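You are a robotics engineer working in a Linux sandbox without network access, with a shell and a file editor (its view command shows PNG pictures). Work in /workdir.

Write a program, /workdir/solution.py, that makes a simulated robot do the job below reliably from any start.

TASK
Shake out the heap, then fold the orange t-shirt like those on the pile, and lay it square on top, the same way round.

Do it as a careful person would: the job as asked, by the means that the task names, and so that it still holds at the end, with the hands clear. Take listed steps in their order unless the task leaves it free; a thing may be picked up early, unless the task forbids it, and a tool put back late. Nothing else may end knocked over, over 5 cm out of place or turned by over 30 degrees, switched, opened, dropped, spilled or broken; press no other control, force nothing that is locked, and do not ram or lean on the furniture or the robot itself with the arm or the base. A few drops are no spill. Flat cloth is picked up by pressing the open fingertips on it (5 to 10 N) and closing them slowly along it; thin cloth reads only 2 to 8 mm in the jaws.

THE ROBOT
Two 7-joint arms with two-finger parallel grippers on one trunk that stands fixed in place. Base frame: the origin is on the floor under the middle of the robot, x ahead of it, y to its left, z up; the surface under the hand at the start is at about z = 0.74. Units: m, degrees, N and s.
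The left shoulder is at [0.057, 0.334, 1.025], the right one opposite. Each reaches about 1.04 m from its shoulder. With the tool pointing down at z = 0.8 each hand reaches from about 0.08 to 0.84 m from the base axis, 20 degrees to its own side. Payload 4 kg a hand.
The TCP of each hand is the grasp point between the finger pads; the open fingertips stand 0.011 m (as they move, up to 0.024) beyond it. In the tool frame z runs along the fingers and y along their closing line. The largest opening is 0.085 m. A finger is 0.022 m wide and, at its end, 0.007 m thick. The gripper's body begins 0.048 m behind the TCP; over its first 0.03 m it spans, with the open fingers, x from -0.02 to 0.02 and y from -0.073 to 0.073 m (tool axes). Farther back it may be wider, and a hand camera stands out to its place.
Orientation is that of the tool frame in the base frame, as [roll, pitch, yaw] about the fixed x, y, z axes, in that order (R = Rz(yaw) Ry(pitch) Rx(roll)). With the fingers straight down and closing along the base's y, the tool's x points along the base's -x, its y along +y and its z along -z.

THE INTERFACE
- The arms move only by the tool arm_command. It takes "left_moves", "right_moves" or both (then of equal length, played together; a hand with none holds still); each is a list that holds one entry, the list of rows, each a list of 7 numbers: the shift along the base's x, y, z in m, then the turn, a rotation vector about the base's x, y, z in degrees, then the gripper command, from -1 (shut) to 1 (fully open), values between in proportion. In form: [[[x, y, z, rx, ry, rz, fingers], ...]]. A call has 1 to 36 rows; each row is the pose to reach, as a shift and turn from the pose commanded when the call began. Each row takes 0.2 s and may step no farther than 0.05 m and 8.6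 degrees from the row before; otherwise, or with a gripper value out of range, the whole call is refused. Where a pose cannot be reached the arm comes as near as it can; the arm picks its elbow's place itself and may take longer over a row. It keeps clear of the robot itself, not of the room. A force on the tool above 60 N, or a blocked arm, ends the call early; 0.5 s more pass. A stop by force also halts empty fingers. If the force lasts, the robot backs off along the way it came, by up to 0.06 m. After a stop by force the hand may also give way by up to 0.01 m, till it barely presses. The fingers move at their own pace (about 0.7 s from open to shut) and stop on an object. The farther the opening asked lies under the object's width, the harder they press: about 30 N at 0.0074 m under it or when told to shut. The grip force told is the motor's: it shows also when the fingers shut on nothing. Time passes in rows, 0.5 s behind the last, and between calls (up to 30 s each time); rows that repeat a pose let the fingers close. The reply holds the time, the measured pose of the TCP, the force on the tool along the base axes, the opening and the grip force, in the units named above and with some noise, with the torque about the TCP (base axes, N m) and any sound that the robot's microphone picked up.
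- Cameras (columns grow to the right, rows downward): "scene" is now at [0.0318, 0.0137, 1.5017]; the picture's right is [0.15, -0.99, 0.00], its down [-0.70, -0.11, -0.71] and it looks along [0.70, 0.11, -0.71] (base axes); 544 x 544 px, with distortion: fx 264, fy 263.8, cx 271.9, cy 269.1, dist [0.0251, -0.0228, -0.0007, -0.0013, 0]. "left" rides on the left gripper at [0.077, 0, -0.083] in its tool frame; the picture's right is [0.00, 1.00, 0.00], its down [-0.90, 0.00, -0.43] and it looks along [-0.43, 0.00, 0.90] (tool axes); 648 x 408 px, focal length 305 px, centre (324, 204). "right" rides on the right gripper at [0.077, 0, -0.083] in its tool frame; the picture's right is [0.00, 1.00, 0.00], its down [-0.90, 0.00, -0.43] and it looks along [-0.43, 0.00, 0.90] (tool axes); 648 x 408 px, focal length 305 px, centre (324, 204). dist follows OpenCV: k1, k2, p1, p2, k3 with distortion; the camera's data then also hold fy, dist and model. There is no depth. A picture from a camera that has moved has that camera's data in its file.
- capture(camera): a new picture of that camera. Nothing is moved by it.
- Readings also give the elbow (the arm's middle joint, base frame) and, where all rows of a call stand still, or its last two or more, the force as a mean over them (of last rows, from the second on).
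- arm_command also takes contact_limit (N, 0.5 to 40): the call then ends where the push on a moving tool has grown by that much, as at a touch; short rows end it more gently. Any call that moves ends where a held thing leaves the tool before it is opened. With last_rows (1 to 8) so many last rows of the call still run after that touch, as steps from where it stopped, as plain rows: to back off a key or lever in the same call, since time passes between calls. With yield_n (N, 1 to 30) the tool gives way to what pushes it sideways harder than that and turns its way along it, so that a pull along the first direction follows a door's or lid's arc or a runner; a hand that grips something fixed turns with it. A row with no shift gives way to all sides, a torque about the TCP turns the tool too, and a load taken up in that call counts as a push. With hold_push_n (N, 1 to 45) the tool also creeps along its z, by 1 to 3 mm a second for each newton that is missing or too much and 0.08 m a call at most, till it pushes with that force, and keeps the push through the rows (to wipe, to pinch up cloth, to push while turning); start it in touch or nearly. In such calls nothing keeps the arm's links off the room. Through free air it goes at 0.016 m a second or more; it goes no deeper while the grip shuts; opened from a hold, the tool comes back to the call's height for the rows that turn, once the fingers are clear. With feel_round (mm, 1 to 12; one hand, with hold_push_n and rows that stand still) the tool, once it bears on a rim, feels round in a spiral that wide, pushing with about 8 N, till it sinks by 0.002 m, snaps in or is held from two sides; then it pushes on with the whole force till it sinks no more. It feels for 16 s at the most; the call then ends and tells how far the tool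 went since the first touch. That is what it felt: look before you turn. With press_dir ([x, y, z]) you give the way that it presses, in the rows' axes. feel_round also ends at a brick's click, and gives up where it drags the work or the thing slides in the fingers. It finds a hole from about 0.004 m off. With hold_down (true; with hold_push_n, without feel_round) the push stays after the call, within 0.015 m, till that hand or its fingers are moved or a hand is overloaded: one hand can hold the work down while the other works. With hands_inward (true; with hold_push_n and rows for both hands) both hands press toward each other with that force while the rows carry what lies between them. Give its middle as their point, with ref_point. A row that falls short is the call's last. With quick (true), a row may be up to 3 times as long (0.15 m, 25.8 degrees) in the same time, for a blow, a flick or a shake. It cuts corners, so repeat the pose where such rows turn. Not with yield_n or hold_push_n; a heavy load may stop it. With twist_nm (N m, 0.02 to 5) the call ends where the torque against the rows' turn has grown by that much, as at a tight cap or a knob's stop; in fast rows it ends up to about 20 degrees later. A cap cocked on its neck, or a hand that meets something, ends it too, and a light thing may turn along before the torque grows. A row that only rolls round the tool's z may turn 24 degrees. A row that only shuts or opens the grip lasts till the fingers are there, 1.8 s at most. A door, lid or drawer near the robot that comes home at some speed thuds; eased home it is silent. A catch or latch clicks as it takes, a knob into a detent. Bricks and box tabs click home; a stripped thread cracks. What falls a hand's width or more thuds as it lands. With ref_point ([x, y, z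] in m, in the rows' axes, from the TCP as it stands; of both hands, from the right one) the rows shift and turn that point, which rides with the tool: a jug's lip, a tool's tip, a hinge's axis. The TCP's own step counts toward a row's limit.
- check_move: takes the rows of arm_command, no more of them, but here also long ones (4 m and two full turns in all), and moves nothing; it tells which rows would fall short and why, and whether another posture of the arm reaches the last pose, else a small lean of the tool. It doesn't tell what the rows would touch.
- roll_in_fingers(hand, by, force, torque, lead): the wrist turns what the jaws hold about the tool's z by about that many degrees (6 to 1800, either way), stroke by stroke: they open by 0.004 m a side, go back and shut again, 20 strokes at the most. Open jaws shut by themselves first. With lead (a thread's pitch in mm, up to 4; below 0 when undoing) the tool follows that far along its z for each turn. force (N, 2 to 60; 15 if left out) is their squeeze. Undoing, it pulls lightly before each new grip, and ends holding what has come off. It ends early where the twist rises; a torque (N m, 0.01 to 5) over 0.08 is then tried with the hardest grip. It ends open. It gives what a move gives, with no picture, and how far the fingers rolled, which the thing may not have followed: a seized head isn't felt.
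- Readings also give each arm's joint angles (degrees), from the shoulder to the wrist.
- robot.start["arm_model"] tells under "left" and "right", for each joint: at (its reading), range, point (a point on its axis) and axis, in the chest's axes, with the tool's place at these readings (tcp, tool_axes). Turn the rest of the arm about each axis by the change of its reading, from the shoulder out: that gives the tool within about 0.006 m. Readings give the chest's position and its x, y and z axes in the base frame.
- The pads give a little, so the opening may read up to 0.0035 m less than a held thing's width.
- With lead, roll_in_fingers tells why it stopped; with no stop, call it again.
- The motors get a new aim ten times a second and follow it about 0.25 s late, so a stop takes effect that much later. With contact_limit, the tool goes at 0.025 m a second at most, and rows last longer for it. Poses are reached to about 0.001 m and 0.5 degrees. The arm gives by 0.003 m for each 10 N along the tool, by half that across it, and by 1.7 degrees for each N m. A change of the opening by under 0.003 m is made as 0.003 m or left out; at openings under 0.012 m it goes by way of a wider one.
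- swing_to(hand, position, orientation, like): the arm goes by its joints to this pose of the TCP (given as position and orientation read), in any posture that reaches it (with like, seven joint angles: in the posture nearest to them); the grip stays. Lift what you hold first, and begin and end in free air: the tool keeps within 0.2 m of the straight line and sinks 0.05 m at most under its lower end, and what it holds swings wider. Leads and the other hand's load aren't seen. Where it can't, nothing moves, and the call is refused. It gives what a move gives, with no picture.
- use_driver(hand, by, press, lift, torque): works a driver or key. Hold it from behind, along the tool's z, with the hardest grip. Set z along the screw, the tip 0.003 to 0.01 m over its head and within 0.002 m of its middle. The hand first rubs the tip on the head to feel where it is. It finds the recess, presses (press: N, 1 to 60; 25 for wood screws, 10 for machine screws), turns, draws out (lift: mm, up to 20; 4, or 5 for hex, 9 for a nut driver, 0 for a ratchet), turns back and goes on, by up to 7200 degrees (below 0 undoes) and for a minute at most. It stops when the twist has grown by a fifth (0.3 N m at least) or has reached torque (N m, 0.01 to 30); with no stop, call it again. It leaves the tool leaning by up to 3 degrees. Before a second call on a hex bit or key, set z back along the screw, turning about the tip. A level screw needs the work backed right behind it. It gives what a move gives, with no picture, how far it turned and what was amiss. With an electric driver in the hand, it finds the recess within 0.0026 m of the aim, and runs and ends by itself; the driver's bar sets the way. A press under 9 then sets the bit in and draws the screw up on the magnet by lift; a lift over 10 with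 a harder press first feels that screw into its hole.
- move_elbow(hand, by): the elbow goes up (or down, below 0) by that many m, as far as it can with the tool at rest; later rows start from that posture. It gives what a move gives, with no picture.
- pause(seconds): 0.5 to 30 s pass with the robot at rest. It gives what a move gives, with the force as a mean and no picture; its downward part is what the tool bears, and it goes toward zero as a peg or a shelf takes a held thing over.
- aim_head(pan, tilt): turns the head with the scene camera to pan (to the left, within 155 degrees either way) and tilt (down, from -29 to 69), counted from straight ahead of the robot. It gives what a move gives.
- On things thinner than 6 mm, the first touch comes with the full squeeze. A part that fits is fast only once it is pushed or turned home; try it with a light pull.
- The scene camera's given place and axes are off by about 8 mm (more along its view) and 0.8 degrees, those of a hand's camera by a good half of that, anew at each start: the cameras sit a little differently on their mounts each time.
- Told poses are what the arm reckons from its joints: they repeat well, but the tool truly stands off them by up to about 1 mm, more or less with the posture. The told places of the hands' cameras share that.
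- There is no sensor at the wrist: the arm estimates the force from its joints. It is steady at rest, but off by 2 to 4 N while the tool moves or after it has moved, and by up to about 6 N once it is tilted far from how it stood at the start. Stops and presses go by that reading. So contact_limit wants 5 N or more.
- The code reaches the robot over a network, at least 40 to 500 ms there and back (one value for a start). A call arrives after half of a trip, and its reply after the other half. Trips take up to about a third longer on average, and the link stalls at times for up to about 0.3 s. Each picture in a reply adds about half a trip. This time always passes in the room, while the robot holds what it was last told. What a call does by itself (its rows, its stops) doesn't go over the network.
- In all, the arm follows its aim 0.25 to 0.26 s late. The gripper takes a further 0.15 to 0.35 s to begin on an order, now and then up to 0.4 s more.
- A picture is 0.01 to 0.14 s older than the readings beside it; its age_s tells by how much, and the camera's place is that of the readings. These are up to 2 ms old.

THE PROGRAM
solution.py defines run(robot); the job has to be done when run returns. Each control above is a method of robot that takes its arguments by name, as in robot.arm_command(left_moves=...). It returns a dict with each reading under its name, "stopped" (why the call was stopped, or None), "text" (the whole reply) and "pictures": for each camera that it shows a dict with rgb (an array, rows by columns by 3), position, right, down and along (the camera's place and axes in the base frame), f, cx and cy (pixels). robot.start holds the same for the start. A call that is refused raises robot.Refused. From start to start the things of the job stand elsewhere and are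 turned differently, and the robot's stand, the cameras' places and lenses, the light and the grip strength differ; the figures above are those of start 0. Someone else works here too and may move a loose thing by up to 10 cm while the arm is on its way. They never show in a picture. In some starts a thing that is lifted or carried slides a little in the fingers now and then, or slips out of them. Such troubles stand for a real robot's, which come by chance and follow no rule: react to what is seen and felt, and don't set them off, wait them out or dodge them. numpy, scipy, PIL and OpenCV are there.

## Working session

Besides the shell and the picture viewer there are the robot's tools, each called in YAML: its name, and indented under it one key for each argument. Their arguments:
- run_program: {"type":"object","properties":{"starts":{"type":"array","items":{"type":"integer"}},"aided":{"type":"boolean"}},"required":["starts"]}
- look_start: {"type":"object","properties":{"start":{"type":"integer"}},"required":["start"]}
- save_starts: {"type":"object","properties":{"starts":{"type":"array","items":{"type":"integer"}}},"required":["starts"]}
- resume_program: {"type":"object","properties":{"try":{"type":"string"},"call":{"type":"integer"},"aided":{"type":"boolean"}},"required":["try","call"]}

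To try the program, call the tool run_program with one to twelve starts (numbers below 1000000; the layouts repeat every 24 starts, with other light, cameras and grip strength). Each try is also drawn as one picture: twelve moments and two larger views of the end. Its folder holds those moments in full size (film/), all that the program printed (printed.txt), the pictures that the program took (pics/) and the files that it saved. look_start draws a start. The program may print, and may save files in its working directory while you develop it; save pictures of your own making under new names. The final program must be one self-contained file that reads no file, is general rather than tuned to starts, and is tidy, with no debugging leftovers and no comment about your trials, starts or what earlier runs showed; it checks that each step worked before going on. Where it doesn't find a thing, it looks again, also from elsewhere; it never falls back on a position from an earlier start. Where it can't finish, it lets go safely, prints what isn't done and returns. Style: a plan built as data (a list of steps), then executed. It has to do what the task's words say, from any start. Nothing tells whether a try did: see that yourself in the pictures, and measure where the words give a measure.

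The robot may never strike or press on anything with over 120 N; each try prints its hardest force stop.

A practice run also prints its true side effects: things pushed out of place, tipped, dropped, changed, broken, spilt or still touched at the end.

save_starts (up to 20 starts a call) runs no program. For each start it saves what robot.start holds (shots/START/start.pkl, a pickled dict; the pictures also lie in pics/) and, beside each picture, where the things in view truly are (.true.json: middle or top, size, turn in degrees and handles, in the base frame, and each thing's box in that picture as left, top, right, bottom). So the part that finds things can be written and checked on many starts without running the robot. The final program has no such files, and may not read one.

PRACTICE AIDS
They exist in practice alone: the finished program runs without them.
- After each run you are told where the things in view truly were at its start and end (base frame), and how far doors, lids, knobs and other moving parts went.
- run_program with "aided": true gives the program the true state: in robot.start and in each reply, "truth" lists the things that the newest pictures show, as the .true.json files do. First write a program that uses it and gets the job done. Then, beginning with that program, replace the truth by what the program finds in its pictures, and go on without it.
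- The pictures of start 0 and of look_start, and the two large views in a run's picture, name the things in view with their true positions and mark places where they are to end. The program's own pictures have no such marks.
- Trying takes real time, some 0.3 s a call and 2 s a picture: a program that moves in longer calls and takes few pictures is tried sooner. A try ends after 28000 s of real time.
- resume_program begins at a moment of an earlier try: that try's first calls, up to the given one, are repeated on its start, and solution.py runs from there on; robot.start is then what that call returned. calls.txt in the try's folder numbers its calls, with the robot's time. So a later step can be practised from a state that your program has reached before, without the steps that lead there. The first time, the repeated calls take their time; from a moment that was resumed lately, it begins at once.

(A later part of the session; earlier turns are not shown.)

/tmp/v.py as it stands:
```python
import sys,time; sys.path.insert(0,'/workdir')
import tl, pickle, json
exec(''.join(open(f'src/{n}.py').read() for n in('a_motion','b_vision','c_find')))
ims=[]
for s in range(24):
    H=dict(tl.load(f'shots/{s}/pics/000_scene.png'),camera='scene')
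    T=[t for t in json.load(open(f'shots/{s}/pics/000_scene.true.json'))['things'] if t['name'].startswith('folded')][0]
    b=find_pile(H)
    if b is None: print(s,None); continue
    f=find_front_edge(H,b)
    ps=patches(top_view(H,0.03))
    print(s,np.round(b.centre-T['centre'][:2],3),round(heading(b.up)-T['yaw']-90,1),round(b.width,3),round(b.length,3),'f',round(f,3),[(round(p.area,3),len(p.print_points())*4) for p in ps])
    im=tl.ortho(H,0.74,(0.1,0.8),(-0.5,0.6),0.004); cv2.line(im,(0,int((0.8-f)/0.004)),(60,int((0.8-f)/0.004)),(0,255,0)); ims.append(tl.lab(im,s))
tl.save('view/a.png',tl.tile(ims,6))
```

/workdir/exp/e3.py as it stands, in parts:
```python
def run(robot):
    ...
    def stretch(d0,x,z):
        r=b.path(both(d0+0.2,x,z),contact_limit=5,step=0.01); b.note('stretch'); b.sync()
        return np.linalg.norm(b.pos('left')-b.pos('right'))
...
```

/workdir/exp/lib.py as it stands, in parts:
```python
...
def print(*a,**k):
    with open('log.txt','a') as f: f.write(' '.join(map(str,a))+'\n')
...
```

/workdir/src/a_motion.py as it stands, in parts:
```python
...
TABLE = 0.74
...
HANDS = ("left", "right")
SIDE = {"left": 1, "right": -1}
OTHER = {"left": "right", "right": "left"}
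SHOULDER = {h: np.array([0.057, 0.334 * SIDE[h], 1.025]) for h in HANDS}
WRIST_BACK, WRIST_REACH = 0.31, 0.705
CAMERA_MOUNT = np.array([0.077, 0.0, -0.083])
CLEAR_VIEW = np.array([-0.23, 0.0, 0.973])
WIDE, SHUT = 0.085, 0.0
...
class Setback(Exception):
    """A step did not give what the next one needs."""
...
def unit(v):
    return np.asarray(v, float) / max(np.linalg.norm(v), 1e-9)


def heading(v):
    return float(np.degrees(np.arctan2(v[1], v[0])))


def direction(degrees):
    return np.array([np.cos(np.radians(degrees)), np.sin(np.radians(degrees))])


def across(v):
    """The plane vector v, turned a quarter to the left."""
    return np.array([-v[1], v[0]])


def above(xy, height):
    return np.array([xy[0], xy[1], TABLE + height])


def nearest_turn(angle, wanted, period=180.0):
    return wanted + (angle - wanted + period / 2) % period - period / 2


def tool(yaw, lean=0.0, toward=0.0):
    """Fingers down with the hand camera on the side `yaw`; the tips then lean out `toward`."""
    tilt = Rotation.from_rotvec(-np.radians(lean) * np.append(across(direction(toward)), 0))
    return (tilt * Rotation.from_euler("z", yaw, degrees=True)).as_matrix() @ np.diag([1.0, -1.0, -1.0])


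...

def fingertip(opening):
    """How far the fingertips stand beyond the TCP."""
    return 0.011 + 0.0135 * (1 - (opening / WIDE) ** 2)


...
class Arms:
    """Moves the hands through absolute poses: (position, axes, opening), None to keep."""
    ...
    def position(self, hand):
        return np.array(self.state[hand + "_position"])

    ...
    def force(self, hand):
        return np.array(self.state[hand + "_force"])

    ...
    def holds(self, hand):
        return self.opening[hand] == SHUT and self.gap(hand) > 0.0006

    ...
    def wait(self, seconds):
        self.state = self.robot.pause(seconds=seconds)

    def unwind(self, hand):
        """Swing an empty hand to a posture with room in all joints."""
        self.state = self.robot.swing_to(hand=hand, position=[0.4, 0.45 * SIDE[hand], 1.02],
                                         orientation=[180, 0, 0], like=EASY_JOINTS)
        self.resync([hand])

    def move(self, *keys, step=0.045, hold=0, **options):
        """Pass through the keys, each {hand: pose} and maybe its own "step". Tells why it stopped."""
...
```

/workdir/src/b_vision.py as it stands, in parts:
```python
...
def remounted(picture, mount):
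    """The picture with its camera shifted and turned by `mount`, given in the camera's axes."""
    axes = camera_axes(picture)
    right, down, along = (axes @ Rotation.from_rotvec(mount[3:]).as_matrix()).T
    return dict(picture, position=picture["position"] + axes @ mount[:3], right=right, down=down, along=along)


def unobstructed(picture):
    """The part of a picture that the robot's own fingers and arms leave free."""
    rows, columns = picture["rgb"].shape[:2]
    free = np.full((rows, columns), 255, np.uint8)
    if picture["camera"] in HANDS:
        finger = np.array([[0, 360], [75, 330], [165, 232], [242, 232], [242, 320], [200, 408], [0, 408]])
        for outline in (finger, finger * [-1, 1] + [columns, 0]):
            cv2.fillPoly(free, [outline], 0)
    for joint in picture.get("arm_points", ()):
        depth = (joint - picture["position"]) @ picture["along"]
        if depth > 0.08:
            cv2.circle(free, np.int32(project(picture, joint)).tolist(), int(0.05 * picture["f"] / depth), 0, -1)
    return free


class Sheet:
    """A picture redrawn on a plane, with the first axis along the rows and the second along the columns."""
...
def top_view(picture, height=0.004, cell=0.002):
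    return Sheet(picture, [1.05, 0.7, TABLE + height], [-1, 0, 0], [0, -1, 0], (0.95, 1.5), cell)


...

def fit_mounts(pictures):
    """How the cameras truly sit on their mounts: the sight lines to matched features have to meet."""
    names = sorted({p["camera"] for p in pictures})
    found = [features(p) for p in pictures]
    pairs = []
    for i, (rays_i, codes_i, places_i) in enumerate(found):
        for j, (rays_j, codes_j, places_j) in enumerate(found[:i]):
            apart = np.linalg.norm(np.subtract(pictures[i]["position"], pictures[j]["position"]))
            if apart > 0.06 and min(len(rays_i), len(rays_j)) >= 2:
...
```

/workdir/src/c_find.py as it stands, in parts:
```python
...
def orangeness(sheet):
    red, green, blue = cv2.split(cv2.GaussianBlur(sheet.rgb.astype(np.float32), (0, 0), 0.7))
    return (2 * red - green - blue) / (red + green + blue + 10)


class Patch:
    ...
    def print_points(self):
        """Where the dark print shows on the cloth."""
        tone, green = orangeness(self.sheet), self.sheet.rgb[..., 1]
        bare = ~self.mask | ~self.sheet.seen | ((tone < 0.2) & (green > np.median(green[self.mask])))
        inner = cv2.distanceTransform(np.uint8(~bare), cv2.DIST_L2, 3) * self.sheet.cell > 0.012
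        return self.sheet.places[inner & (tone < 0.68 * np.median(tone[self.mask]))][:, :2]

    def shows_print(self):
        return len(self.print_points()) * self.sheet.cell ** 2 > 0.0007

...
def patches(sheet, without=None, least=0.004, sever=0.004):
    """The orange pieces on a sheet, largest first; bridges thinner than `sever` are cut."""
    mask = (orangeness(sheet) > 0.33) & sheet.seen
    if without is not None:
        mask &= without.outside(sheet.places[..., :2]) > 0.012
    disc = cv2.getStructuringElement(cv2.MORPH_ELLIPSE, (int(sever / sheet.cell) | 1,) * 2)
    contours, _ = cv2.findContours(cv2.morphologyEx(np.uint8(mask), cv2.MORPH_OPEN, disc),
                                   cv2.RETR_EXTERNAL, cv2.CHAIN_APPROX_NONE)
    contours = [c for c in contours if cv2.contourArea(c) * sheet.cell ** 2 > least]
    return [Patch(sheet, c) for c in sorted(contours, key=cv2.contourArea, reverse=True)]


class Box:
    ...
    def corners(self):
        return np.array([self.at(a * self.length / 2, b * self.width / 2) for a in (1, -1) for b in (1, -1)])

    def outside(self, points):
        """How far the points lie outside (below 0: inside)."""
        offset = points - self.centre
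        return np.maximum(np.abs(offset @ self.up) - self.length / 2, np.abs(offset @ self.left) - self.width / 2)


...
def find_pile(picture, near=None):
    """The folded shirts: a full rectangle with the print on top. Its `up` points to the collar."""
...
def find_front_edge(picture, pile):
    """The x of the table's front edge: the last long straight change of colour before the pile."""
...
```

```bash
cd /workdir; sed -i 's/tone < 0.68 \*/tone < 0.7 */; s/\*\* 2 > 0.0007/** 2 > 0.0002/; s/orangeness(sheet) > 0.33/orangeness(sheet) > 0.3/' src/c_find.py; python /tmp/v.py
```

```text
0 [0.004 0.022] -0.3 0.207 0.24 f 0.296 [(0.05, 512), (0.035, 0)]
1 [0.009 0.005] -0.9 0.205 0.236 f 0.25 [(0.049, 380), (0.035, 0)]
2 [-0.006 -0.009] -2.1 0.2 0.224 f 0.244 [(0.045, 548), (0.032, 0)]
3 [-0.002 -0.004] -1.1 0.198 0.226 f 0.204 [(0.045, 472), (0.031, 0)]
4 [-0.006  0.005] -0.6 0.204 0.232 f 0.194 [(0.047, 468), (0.033, 0)]
5 [0.015 0.003] -0.5 0.208 0.234 f 0.214 [(0.049, 488), (0.033, 0)]
6 [ 0.012 -0.004] -0.8 0.206 0.235 f 0.306 [(0.048, 344), (0.034, 0)]
7 [-0.016  0.   ] -0.8 0.197 0.223 f 0.286 [(0.044, 396), (0.032, 0)]
8 [ 0.002 -0.004] -1.3 0.199 0.231 f 0.298 [(0.046, 364), (0.032, 0)]
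9 [-0.016  0.012] -0.8 0.204 0.223 f 0.236 [(0.046, 444), (0.031, 0)]
10 [-0.026 -0.   ] -1.4 0.198 0.225 f 0.324 [(0.045, 452), (0.032, 0)]
11 [-0.018 -0.004] -1.7 0.204 0.227 f 0.278 [(0.046, 504), (0.032, 0)]
12 [0.004 0.014] -1.4 0.207 0.231 f 0.248 [(0.047, 444), (0.032, 0)]
13 [-0.02  -0.005] -0.9 0.196 0.221 f 0.332 [(0.043, 420), (0.03, 0)]
14 [-0.014  0.005] -0.7 0.202 0.231 f 0.28 [(0.047, 432), (0.034, 0)]
15 [0.004 0.006] -0.5 0.202 0.232 f 0.208 [(0.047, 500), (0.033, 0)]
16 [ 0.018 -0.004] -1.1 0.201 0.232 f 0.264 [(0.047, 556), (0.033, 0)]
17 [-0.012  0.011] -1.0 0.202 0.228 f 0.332 [(0.046, 540), (0.033, 0)]
18 [-0.01 -0.  ] -0.7 0.2 0.224 f 0.242 [(0.045, 472), (0.031, 0)]
19 [0.    0.001] -0.2 0.199 0.232 f 0.304 [(0.046, 368), (0.033, 0)]
20 [-0.003  0.012] -0.6 0.204 0.234 f 0.29 [(0.048, 456), (0.035, 0)]
21 [0.006 0.016] -0.4 0.203 0.234 f 0.35 [(0.047, 432), (0.033, 0)]
22 [0.006 0.022] -1.3 0.208 0.236 f 0.344 [(0.049, 508), (0.034, 0)]
23 [-0.006 -0.003] -0.0 0.202 0.228 f 0.198 [(0.046, 536), (0.033, 0)]
```

```bash
cd /workdir/src && python - <<'EOF'
s=open('a_motion.py').read()
a=s.index('def tool(yaw'); b=s.index('def fingertip(')
s=s[:a]+'''def tool(yaw, lean=(0.0, 0.0)):
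    """Fingers down with the hand camera on the side `yaw`; the tips then lean out by `lean` (x, y degrees)."""
    tilt = Rotation.from_rotvec([lean[1], -lean[0], 0], degrees=True)
    return (tilt * Rotation.from_euler("z", yaw, degrees=True)).as_matrix() @ np.diag([1.0, -1.0, -1.0])


def in_reach(hand, point, axes):
    return np.linalg.norm(point - WRIST_BACK * axes[:, 2] - SHOULDER[hand]) < WRIST_REACH


def outwards(hand, point):
    return unit(point[:2] - SHOULDER[hand][:2])


def pose(hand, point, yaw, opening=None, lean=(0.0, 0.0)):
    """The hand at the point, leaning out as much more as its arm needs to get there."""
    for more in range(0, 91, 2):
        axes = tool(yaw, lean + more * outwards(hand, point))
        if in_reach(hand, point, axes):
            break
    return point, axes, opening


def view_pose(hand, target, distance, yaw=0.0, lean=13.0):
    """The open hand placed so that its camera sees the target clear of the fingers."""
    for more in range(0, 61, 2):
        axes = tool(yaw, lean * direction(yaw) + more * outwards(hand, target))
        point = target - axes @ (distance * CLEAR_VIEW + CAMERA_MOUNT)
        if in_reach(hand, point, axes):
            break
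    return point, axes, WIDE


def pinch_pose(hand, xy, closing, opening, yaw_near=0.0):
    """Both fingertips on the table about xy, closing along `closing` or as nearly so as the arm can reach."""
    wanted = nearest_turn(heading(closing) + 90, yaw_near)
    out = heading(outwards(hand, xy))
    for cost in range(0, 90, 2):
        for lean in range(min(cost, 36), -1, -2):
            yaw = wanted + np.clip(nearest_turn(out, wanted) - wanted, -2 * (cost - lean), 2 * (cost - lean))
            way = direction(nearest_turn(yaw, out))
            axes = tool(yaw, lean * way)
            tips = above(xy + way * min(lean, 15) * 0.0004, 0.011 * np.sin(np.radians(lean)))
            point = tips - fingertip(opening) * axes[:, 2]
            if in_reach(hand, point, axes):
                return point, axes, opening
    raise Setback("the cloth lies out of reach")


'''+s[b:]
open('a_motion.py','w').write(s)
EOF
cat > d_pattern.py <<'EOF'

# ------------------------------------------------------- the shirt's pattern

HALF_PATTERN = np.array([[0.18, 0.0], [0.18, 0.28], [0.235, 0.258], [0.285, 0.345], [0.18, 0.405], [0.065, 0.445]])
PATTERN = np.vstack([HALF_PATTERN, HALF_PATTERN[::-1] * [-1, 1]])
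HEM_WIDTH, SHIRT_LENGTH = 0.36, 0.445
HEM_CORNERS = [(np.array([s * 0.18, 0.0]), unit([s, -1.0])) for s in (1, -1)]
SLEEVE_TIPS = [(np.array([s * 0.285, 0.345]), unit([s, 0.15])) for s in (1, -1)]


def along_outline(polygon, spacing):
    edges = zip(polygon, np.roll(polygon, -1, axis=0))
    return np.vstack([np.linspace(a, b, max(1, round(np.linalg.norm(b - a) / spacing)), endpoint=False)
                      for a, b in edges])


class Hold:
    """The shirt hanging from two of its points, with everything folded down over the line between them."""
    CELL, MARGIN, SHAPE = 0.008, 0.12, (64, 104)
    EDGE = along_outline(PATTERN, 0.03)

    def __init__(self, left, right):
        self.grips = {"left": left, "right": right}
        self.span = np.linalg.norm(right - left)

    def hang(self, points):
        """Pattern points as (along the line from its middle, signed depth); what overhangs an end droops."""
        line = unit(self.grips["right"] - self.grips["left"])
        offset = points - (self.grips["left"] + self.grips["right"]) / 2
        along, depth = offset @ line, offset @ across(line)
        over = along - np.clip(along, -self.span / 2, self.span / 2)
        return np.stack([along - 0.6 * over, np.copysign(np.hypot(depth, 0.9 * over), depth)], axis=-1)

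    def silhouette(self):
        mask = np.zeros(self.SHAPE, np.uint8)
        for flip in (1, -1):
            pixels = self.hang(self.EDGE) * [1, flip] / self.CELL + [self.SHAPE[1] / 2, 0]
            cv2.fillPoly(mask, [np.int32(np.round(pixels * 8))], 1, shift=3)
        return mask > 0

    def held(self, corners):
        return [h for h in HANDS if any(np.linalg.norm(self.grips[h] - c) < 0.045 for c, _ in corners)]

    def free_tips(self, corners):
        """Those of the corners that stand clear of the other flap: (pattern point, place, outward)."""
        tips = []
        for corner, outward in corners:
            place, beyond = self.hang(np.array([corner, corner + 0.02 * outward]))
            clear = -cv2.pointPolygonTest(np.float32(self.hang(self.EDGE)), (place[0], -place[1]), True)
            gripped = min(np.linalg.norm(corner - grip) for grip in self.grips.values()) < 0.045
            if clear > 0.02 and abs(place[1]) > 0.06 and not gripped:
                flip = [1, np.sign(place[1])]
                tips.append((corner, place * flip, unit(beyond - place) * flip))
        return tips


def recognise(cloth, seen, span):
    """The hold whose silhouette is most like the cloth's, and by what part of the area it differs."""
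    edge = along_outline(PATTERN, 0.022)
    scores = []
    for left in edge[edge[:, 0] >= 0]:
        for right in edge[np.abs(np.linalg.norm(edge - left, axis=1) - span - 0.02) < 0.04]:
            hold = Hold(left, right)
            model = hold.silhouette()
            wrong = np.sum((model ^ cloth) & seen) / max(np.sum((model | cloth) & seen), 1)
            scores.append((wrong + 20 * (hold.span - span - 0.02) ** 2, hold))
    return min(scores, key=lambda s: s[0], default=(1.0, None))

EOF
cat > e_job.py <<'EOF'

# ----------------------------------------------------------------- handling

class Job:
    """What is known about the table, and the moves that all steps share."""

    def __init__(self, robot):
        self.robot, self.arms = robot, Arms(robot)
        self.mounts = {}
        self.pile = self.front = self.pile_edge = self.middle = self.span = None

    def picture(self, camera):
        picture = dict(self.robot.capture(camera=camera)["pictures"][camera], camera=camera)
        if camera == "scene":
            picture["arm_points"] = []
            for hand in HANDS:
                tcp, back = self.arms.position(hand), -self.arms.axes(hand)[:, 2]
                joints = [tcp + 0.06 * back, tcp + WRIST_BACK * back, self.arms.state[hand + "_elbow"], SHOULDER[hand]]
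                picture["arm_points"] += [p for a, b in zip(joints, joints[1:]) for p in np.linspace(a, b, 12)]
        return remounted(picture, self.mounts.get(camera, np.zeros(6)))

    def shirt(self, picture, height=0.004):
        """The shirt in a picture: the largest orange piece beside the pile."""
        found = [p for p in patches(top_view(picture, height), without=self.pile, least=0.002)
                 if abs(p.centre[1] - self.middle) < 0.5 and p.centre[0] > self.front - 0.05]
        if not found:
            raise Setback("the shirt is not in view")
        return found[0]

    def look(self, hand, xy, distance, **others):
        """A picture from above with one hand's camera, while the other hand goes where it is told."""
        self.go({hand: view_pose(hand, above(xy, 0), distance), **others}, hold=1)
        return self.picture(hand)

    def parked(self, hand):
        return pose(hand, np.array([0.36, self.middle + 0.52 * SIDE[hand], 1.03]), 0, WIDE)

    def holding(self):
        return [hand for hand in HANDS if self.arms.holds(hand)]

    def go(self, *keys, **options):
        """Move, and see that the move ran through and that each hand still has what it had."""
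        had = self.holding()
        stopped = self.arms.move(*keys, **options)
        if any(self.arms.opening[hand] == SHUT and not self.arms.holds(hand) for hand in had):
            raise Setback("the cloth slipped out of the fingers")
        if stopped and "contact_limit" not in options:
            raise Setback(stopped)
        return stopped

    def shifted(self, hands, shift, opening=None):
        return {hand: (self.arms.aim[hand][0] + shift, None, opening) for hand in hands}

    def pinch(self, poses):
        """Press the open fingertips on the cloth and close them. Tells whether all hands got hold."""
        def lifted(height, opening=None):
            return {h: (p + [0, 0, height], axes, gap if opening is None else opening)
                    for h, (p, axes, gap) in poses.items()}

        self.go(lifted(0.07), lifted(0.015), dict(lifted(0.0), step=0.008))
        note(self.arms, "down")
        self.go(lifted(0.002, SHUT))
        note(self.arms, "closed")
        return all(self.arms.holds(hand) for hand in poses)

    def take_tip(self, hand, guess, outward):
        """Look closely at a tip of the cloth and pinch it from both flanks."""
        for depth in (0.014, 0.022, 0.03):
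            tip, way = self.shirt(self.look(hand, guess, 0.26), 0.006).tip(guess, outward, 0.06)
            log("tip", hand, guess, outward, tip, way)
            if self.pinch({hand: pinch_pose(hand, tip - depth * way, across(way), 0.04, 25 * SIDE[hand])}):
                return
            self.let_go([hand])
            guess = tip
        raise Setback("the fingers did not get hold of the cloth")

    def let_go(self, hands):
        """Open the hands where they are and lift them clear."""
        self.go(self.shifted(hands, [0, 0, 0.003], 0.05))
        self.go({h: (self.arms.aim[h][0] + [0, 0.03 * SIDE[h], 0.08],) for h in hands})

    def shake(self, hands):
        strokes = [self.shifted(hands, [0, 0, z]) for z in (-0.09, -0.09, 0, 0) * 2]
        self.go(*strokes, step=0.1, quick=True)

    def abreast(self, x, span, height):
        """Both hands side by side, holding a line of cloth across the free part of the table."""
        y = min(self.middle, self.pile_edge - 0.045 - span / 2)
        return {h: pose(h, above([x, y + SIDE[h] * span / 2], height), 60 * SIDE[h], lean=np.array([0, -20 * SIDE[h]]))
                for h in HANDS}

    def apart(self):
        return np.linalg.norm(self.arms.position("left") - self.arms.position("right"))

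    def stretch(self, most):
        """Draw the hands apart until the cloth between them is taut."""
        line = unit(self.arms.position("left") - self.arms.position("right"))

        def pull():
            return (self.arms.force("right") - self.arms.force("left")) @ line / 2

        slack = pull()
        while self.apart() < most - 0.01 and pull() - slack < 2.5:
            more = (most - self.apart()) / 2
            self.go({h: (self.arms.aim[h][0] + SIDE[h] * more * line,) for h in HANDS}, step=0.01, contact_limit=5)
            note(self.arms, "stretch")
        self.span = self.apart() - 0.006

    def spread(self, height):
        """Lift the shirt with both hands, shake it and pull it taut."""
        span = self.apart() - 0.03
        low = {h: (above(self.arms.aim[h][0][:2], max(0.12, self.arms.aim[h][0][2] - TABLE)),) for h in HANDS}
        self.go(low, self.abreast(self.front + 0.4, span, height + 0.06))
        self.shake(HANDS)
        self.stretch(0.62)

    def lay(self, drop, end, way, height):
        """Lower the hanging shirt while drawing it along the table, toward the robot (way -1) or away."""
        self.go(self.abreast(end - way * (drop + 0.03), self.span, drop + 0.05), hold=2)
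        self.go(self.abreast(end - way * 0.05, self.span, 0.06), self.abreast(end, self.span, height), step=0.035)

EOF
cat > f_steps.py <<'EOF'

# -------------------------------------------------------------------- steps

def note_pile(job, pile):
    job.pile = pile
    job.pile_edge = pile.corners()[:, 1].min()


def survey(job):
    """Find the pile and the table's edge, and learn how the cameras sit."""
    for hand in HANDS:
        job.arms.unwind(hand)
    for pan, tilt in ((0, 52), (25, 52), (-25, 52), (0, 38), (0, 65)):
        job.robot.aim_head(pan=pan, tilt=tilt)
        pile = find_pile(job.picture("scene"))
        if pile is not None:
            break
    else:
        raise Setback("the pile is not in view")
    note_pile(job, pile)
    job.middle = job.pile_edge - 0.3
    job.robot.aim_head(pan=heading([0.6, job.middle + 0.05]), tilt=52)
    job.mounts = {}
    pictures = [job.picture("scene")]
    for hand in HANDS:
        side = SIDE[hand]
        target = above(pile.centre + [0.03, -0.2 + 0.06 * side], 0.02)
        for yaw, lean, distance in ((70 * side, 25, 0.42), (0, 0, 0.36), (0, 42, 0.5), (-70 * side, 35, 0.42)):
            job.go({hand: view_pose(hand, target, distance, yaw, lean)}, hold=1)
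            pictures.append(job.picture(hand))
        job.go({hand: job.parked(hand)})
    job.mounts, matches = fit_mounts(pictures)
    picture = job.picture("scene")
    pile = find_pile(picture)
    if matches < 100 or pile is None:
        raise Setback("the cameras' pictures do not agree")
    note_pile(job, pile)
    job.front = find_front_edge(picture, pile)
    job.middle = job.pile_edge - 0.3
    log("pile", pile.centre, heading(pile.up), pile.width, pile.length, "front", job.front, matches, job.mounts)


def pick_up(job):
    """Get the shirt into one hand, by a tip."""
    if len(job.holding()) == 2:
        job.let_go([OTHER[job.newest]])
    if not job.holding():
        job.let_go(HANDS)
        job.go({hand: job.parked(hand) for hand in HANDS})
        heap = job.shirt(job.picture("scene"), 0.02)
        hand = "left" if heap.centre[1] > job.middle - 0.05 else "right"
        offsets = heap.outline - heap.centre
        best = np.argmax(np.linalg.norm(offsets, axis=1) + 0.3 * SIDE[hand] * offsets[:, 1])
        job.take_tip(hand, heap.outline[best], unit(offsets[best]))


def shake_out(job):
    """Shake the shirt in one hand, trail it over the table and take its far tip in the other."""
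    hand = job.holding()[0]
    side, free = SIDE[hand], OTHER[hand]
    x = job.front + 0.26
    start, end = (job.middle - 0.1, job.pile_edge + 0.04) if hand == "left" else (job.middle + 0.14, job.middle - 0.32)
    rise = above(job.arms.aim[hand][0][:2], max(0.2, job.arms.aim[hand][0][2] - TABLE))
    job.go({hand: pose(hand, rise, 50 * side)},
           {hand: pose(hand, above([x, start], 0.62), 30 * side), free: job.parked(free)})
    job.shake([hand])
    job.arms.wait(0.8)
    snap(job, "hang")
    job.go({hand: pose(hand, above([x, start + 0.72 * (end - start)], 0.3), 50 * side)},
           {hand: pose(hand, above([x, end], 0.26), 50 * side)}, step=0.035)
    tail = job.shirt(job.picture("scene"), 0.01)
    truth(job, "trail")
    offsets = tail.outline - [x, end]
    far = np.argmax(np.linalg.norm(offsets, axis=1) * (side * offsets[:, 1] < 0))
    job.take_tip(free, tail.outline[far], unit(offsets[far]))
    job.newest = free


def laid_hold(job):
    """Tell from the shirt as it lies behind the hands which of its points they hold."""
    middle = (job.arms.position("left") + job.arms.position("right"))[:2] / 2
    origin = above(middle + [0, Hold.SHAPE[1] * Hold.CELL / 2], 0.006)
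    sheet = Sheet(job.picture("scene"), origin, [1, 0, 0], [0, -1, 0], (np.array(Hold.SHAPE) + 0.5) * Hold.CELL, Hold.CELL)
    seen = sheet.seen & (job.pile.outside(sheet.places[..., :2]) > 0.025)
    seen[:3] = False
    wrong, hold = recognise(orangeness(sheet) > 0.3, seen, job.span)
    dump(cloth=orangeness(sheet) > 0.3, seen=seen, span=job.span, rgb=sheet.rgb, middle=middle)
    log("hold", job.span, wrong, hold and hold.grips)
    if wrong > 0.25:
        raise Setback("the shirt is still tangled")

    def on_table(tips):
        return [(corner, middle + [place[1], -place[0]], np.array([way[1], -way[0]])) for corner, place, way in tips]

    return hold, on_table(hold.free_tips(HEM_CORNERS)), on_table(hold.free_tips(SLEEVE_TIPS))


def next_grips(hold, hems, sleeves):
    """Which tips to take with which hands, to come nearer to holding the hem's two corners."""
    if len(hems) == 2:
        return dict(zip(HANDS, sorted(hems, key=lambda tip: -tip[1][1])))
    options = []
    for tip in hems + sleeves:
        for hand in HANDS:
            then = Hold(**dict(hold.grips, **{hand: tip[0]}))
            held, free = len(then.held(HEM_CORNERS)), len(then.free_tips(HEM_CORNERS))
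            if then.span > 0.25:
                options.append((3 * (held == 2) + (held + free == 2) + 0.2 * free + 0.5 * then.span, {hand: tip}))
    if not options:
        raise Setback("no corner of the shirt lies free")
    return max(options, key=lambda option: option[0])[1]


def take_hem(job):
    """Go from tip to tip, until the hands have the two corners of the hem."""
    for _ in range(4):
        job.spread(0.42)
        snap(job, "spread")
        job.lay(0.4, job.front + 0.06, -1, 0.045)
        hold, hems, sleeves = laid_hold(job)
        truth(job, "laid")
        if len(hold.held(HEM_CORNERS)) == 2:
            return
        grips = next_grips(hold, hems, sleeves)
        log("next", grips)
        job.let_go(list(grips))
        for hand, (_, place, way) in grips.items():
            job.take_tip(hand, place, way)
            job.newest = hand
        if len(Hold(**dict(hold.grips, **{h: tip[0] for h, tip in grips.items()})).held(HEM_CORNERS)) == 2:
            return
    raise Setback("the hem was not found")


def lay_flat(job):
    """Lay the shirt down from its hem, with the print up."""
    job.spread(SHIRT_LENGTH + 0.03)
    if abs(job.span - HEM_WIDTH + 0.025) > 0.04:
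        raise Setback("the hands do not have the hem")
    corner = job.arms.position("left") - [0, 0, 0.02]
    hanging = patches(Sheet(job.picture("scene"), corner, [0, 0, -1], [0, -1, 0], (SHIRT_LENGTH, job.span)), least=0.04)
    truth(job, "hem hold")
    if not hanging:
        raise Setback("the shirt does not hang open")
    way = 1 if hanging[0].shows_print() else -1
    log("print", len(hanging[0].print_points()) * 4, hanging[0].area, way)
    job.lay(SHIRT_LENGTH, job.front + (0.05 if way < 0 else 0.51), way, 0.031)
    job.go(job.shifted(HANDS, [0, 0, 0], 0.03))
    job.go({h: (job.arms.aim[h][0] + [0.015 * way, 0.015 * SIDE[h], 0.04],) for h in HANDS}, step=0.02)
    job.go(job.shifted(HANDS, [0, 0, 0.1]))
    job.look("right", [job.front + 0.28, job.middle], 0.6, left=job.parked("left"))
    truth(job, "flat")

EOF
cat > dev.py <<'EOF'

import time as _time, pickle as _pickle, traceback as _tb
_T0=_time.time(); _N=[0]
def log(*a):
    with np.printoptions(precision=4,suppress=True,linewidth=250):
        with open('log.txt','a') as f: f.write(' '.join(f'{x:.4f}' if isinstance(x,float) else str(x) for x in a)+'\n')
def note(arms,tag):
    r=arms.state
    log(f"[{_time.time()-_T0:5.0f}s clk {r['clock']:.1f}] {tag}", *[f"{h[0]}:{np.round(arms.position(h),3).tolist()} F{r[h+'_force']} g{r[h+'_finger_gap']:.4f}" for h in HANDS], (r['stopped'] or '')[:60])
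def dump(**k):
    _N[0]+=1; _pickle.dump(k,open(f'dump{_N[0]:02d}.pkl','wb'))
class Spy:
    def __init__(s,r): s._r=r; s.start=r.start; s.Refused=r.Refused; s.truth=r.start.get('truth'); s.n=0; s.pics=0
    def __getattr__(s,n):
        def f(**k):
            s.n+=1; out=getattr(s._r,n)(**k)
            if n=='capture': s.truth=out.get('truth'); s.pics+=1
            return out
        return f
def truth(job,tag):
    note(job.arms,f'#{job.robot.n} pic{job.robot.pics} '+tag)
    for t in job.robot.truth or []:
        if t.get('name')=='orange t-shirt': log('    T',{k:v for k,v in t.items() if k not in('name','box','centre')})
def snap(job,tag):
    job.picture('scene'); truth(job,tag)
def save_job(job):
    _pickle.dump({k:v for k,v in job.__dict__.items() if k in('mounts','front','pile_edge','middle','span')}|{'pile':job.pile.__dict__},open('job.pkl','wb'))
EOF
cat > t2.py <<'EOF'
def run(robot):
    job=Job(Spy(robot)); job.newest='left'
    steps=[survey,pick_up,shake_out,take_hem,lay_flat]; i=0; fails=0
    while i<len(steps) and fails<3 and job.arms.state['clock']<230:
        try:
            note(job.arms,f'== #{job.robot.n} '+steps[i].__name__); steps[i](job); i+=1; save_job(job)
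        except Setback as e:
            note(job.arms,'SETBACK '+str(e)); fails+=1; i=min(i,1)
        except Exception: log(_tb.format_exc()); return
    note(job.arms,'end')
EOF
cat > mk.sh <<'EOF'
#!/bin/bash
cd /workdir/src; cat a_motion.py b_vision.py c_find.py d_pattern.py e_job.py f_steps.py dev.py $1 > ../solution.py; python -c "exec(open('/workdir/solution.py').read())"
EOF
chmod +x mk.sh; ./mk.sh t2.py; cd ..; cat > /tmp/w.py <<'EOF'
import tl,time
exec(open('solution.py').read())
N=np.array([0.065,0.445]);H1=np.array([0.18,0.]);S1=np.array([0.285,0.345]);m=np.array([-1,1])
ims=[]
for n,(a,b) in dict(NH2=(N,H1*m),NH1=(N,H1),diag=(H1,S1*m),sleeve=(S1,S1*m),side=(H1,S1),hem=(H1,H1*m),NS=(N,S1*m),mid=(np.array([0,0.445]),H1)).items():
    h=Hold(a,b); sil=h.silhouette(); t=time.time(); w,r=recognise(sil,np.ones_like(sil),h.span-0.02); t=time.time()-t
    f=lambda ts:[(c,np.array([p[1],-p[0]]),u) for c,p,u in ts]
    try: g=next_grips(h,f(h.free_tips(HEM_CORNERS)),f(h.free_tips(SLEEVE_TIPS)))
    except Setback as e: g={}
    print(n,round(w,3),r.grips,round(t,2),{k:(v[0],np.round(v[1],2)) for k,v in g.items()})
for xy,c in [((0.8,0.0),(1,0)),((0.8,0.0),(0,1)),((0.4,-0.44),(0,1)),((0.5,0.1),(1,1))]:
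    p,R,_=pinch_pose('left',np.array(xy),np.array(c),0.04); print(xy,c,np.round(p,3),np.round(R[:,2],2),np.round(R[:,1],2))
EOF
PYTHONPATH=. python /tmp/w.py
```

```text
Traceback (most recent call last):
  File "/tmp/w.py", line 1, in <module>
    import tl,time
  File "/workdir/tl.py", line 1, in <module>
    import numpy as np, cv2, json, pickle
ModuleNotFoundError: No module named 'cv2'
```

```bash
cd /workdir; sed -i '1i import sys; sys.path.insert(0,"/workdir")' /tmp/w.py; python /tmp/w.py
```

```text
NH2 0.0 {'left': array([0.065, 0.445]), 'right': array([-0.18,  0.  ])} 0.03 {'left': (array([0.18, 0.  ]), array([ 0.32, -0.08]))}
NH1 0.0 {'left': array([0.065, 0.445]), 'right': array([0.18, 0.  ])} 0.06 {'left': (array([-0.18,  0.  ]), array([ 0.35, -0.14]))}
diag 0.0 {'left': array([0.18, 0.  ]), 'right': array([-0.285,  0.345])} 0.0 {'left': (array([0.285, 0.345]), array([0.34, 0.17]))}
sleeve 0.0 {'left': array([0.285, 0.345]), 'right': array([-0.285,  0.345])} 0.01 {'left': (array([0.18, 0.  ]), array([0.34, 0.18])), 'right': (array([-0.18,  0.  ]), array([ 0.34, -0.18]))}
side 0.0 {'left': array([0.18, 0.  ]), 'right': array([0.285, 0.345])} 0.05 {'right': (array([-0.18,  0.  ]), array([0.36, 0.22]))}
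hem 0.0 {'left': array([0.18, 0.  ]), 'right': array([-0.18,  0.  ])} 0.05 {'right': (array([0.285, 0.345]), array([0.36, 0.22]))}
NS 0.0 {'left': array([0.065, 0.445]), 'right': array([-0.285,  0.345])} 0.05 {'left': (array([0.18, 0.  ]), array([0.46, 0.17])), 'right': (array([-0.18,  0.  ]), array([ 0.36, -0.18]))}
mid 0.0 {'left': array([0.   , 0.445]), 'right': array([0.18, 0.  ])} 0.05 {'left': (array([-0.18,  0.  ]), array([ 0.33, -0.11]))}
(0.8, 0.0) (1, 0) [0.798 0.004 0.764] [ 0.2  -0.46 -0.87] [-0.91 -0.41  0.  ]
(0.8, 0.0) (0, 1) [0.797 0.    0.764] [ 0.41  0.   -0.91] [ 0. -1.  0.]
(0.4, -0.44) (0, 1) [ 0.396 -0.437  0.764] [ 0.43 -0.31 -0.85] [-0.59 -0.81  0.  ]
(0.5, 0.1) (1, 1) [0.5   0.1   0.762] [ 0.  0. -1.] [-0.71 -0.71  0.  ]
```

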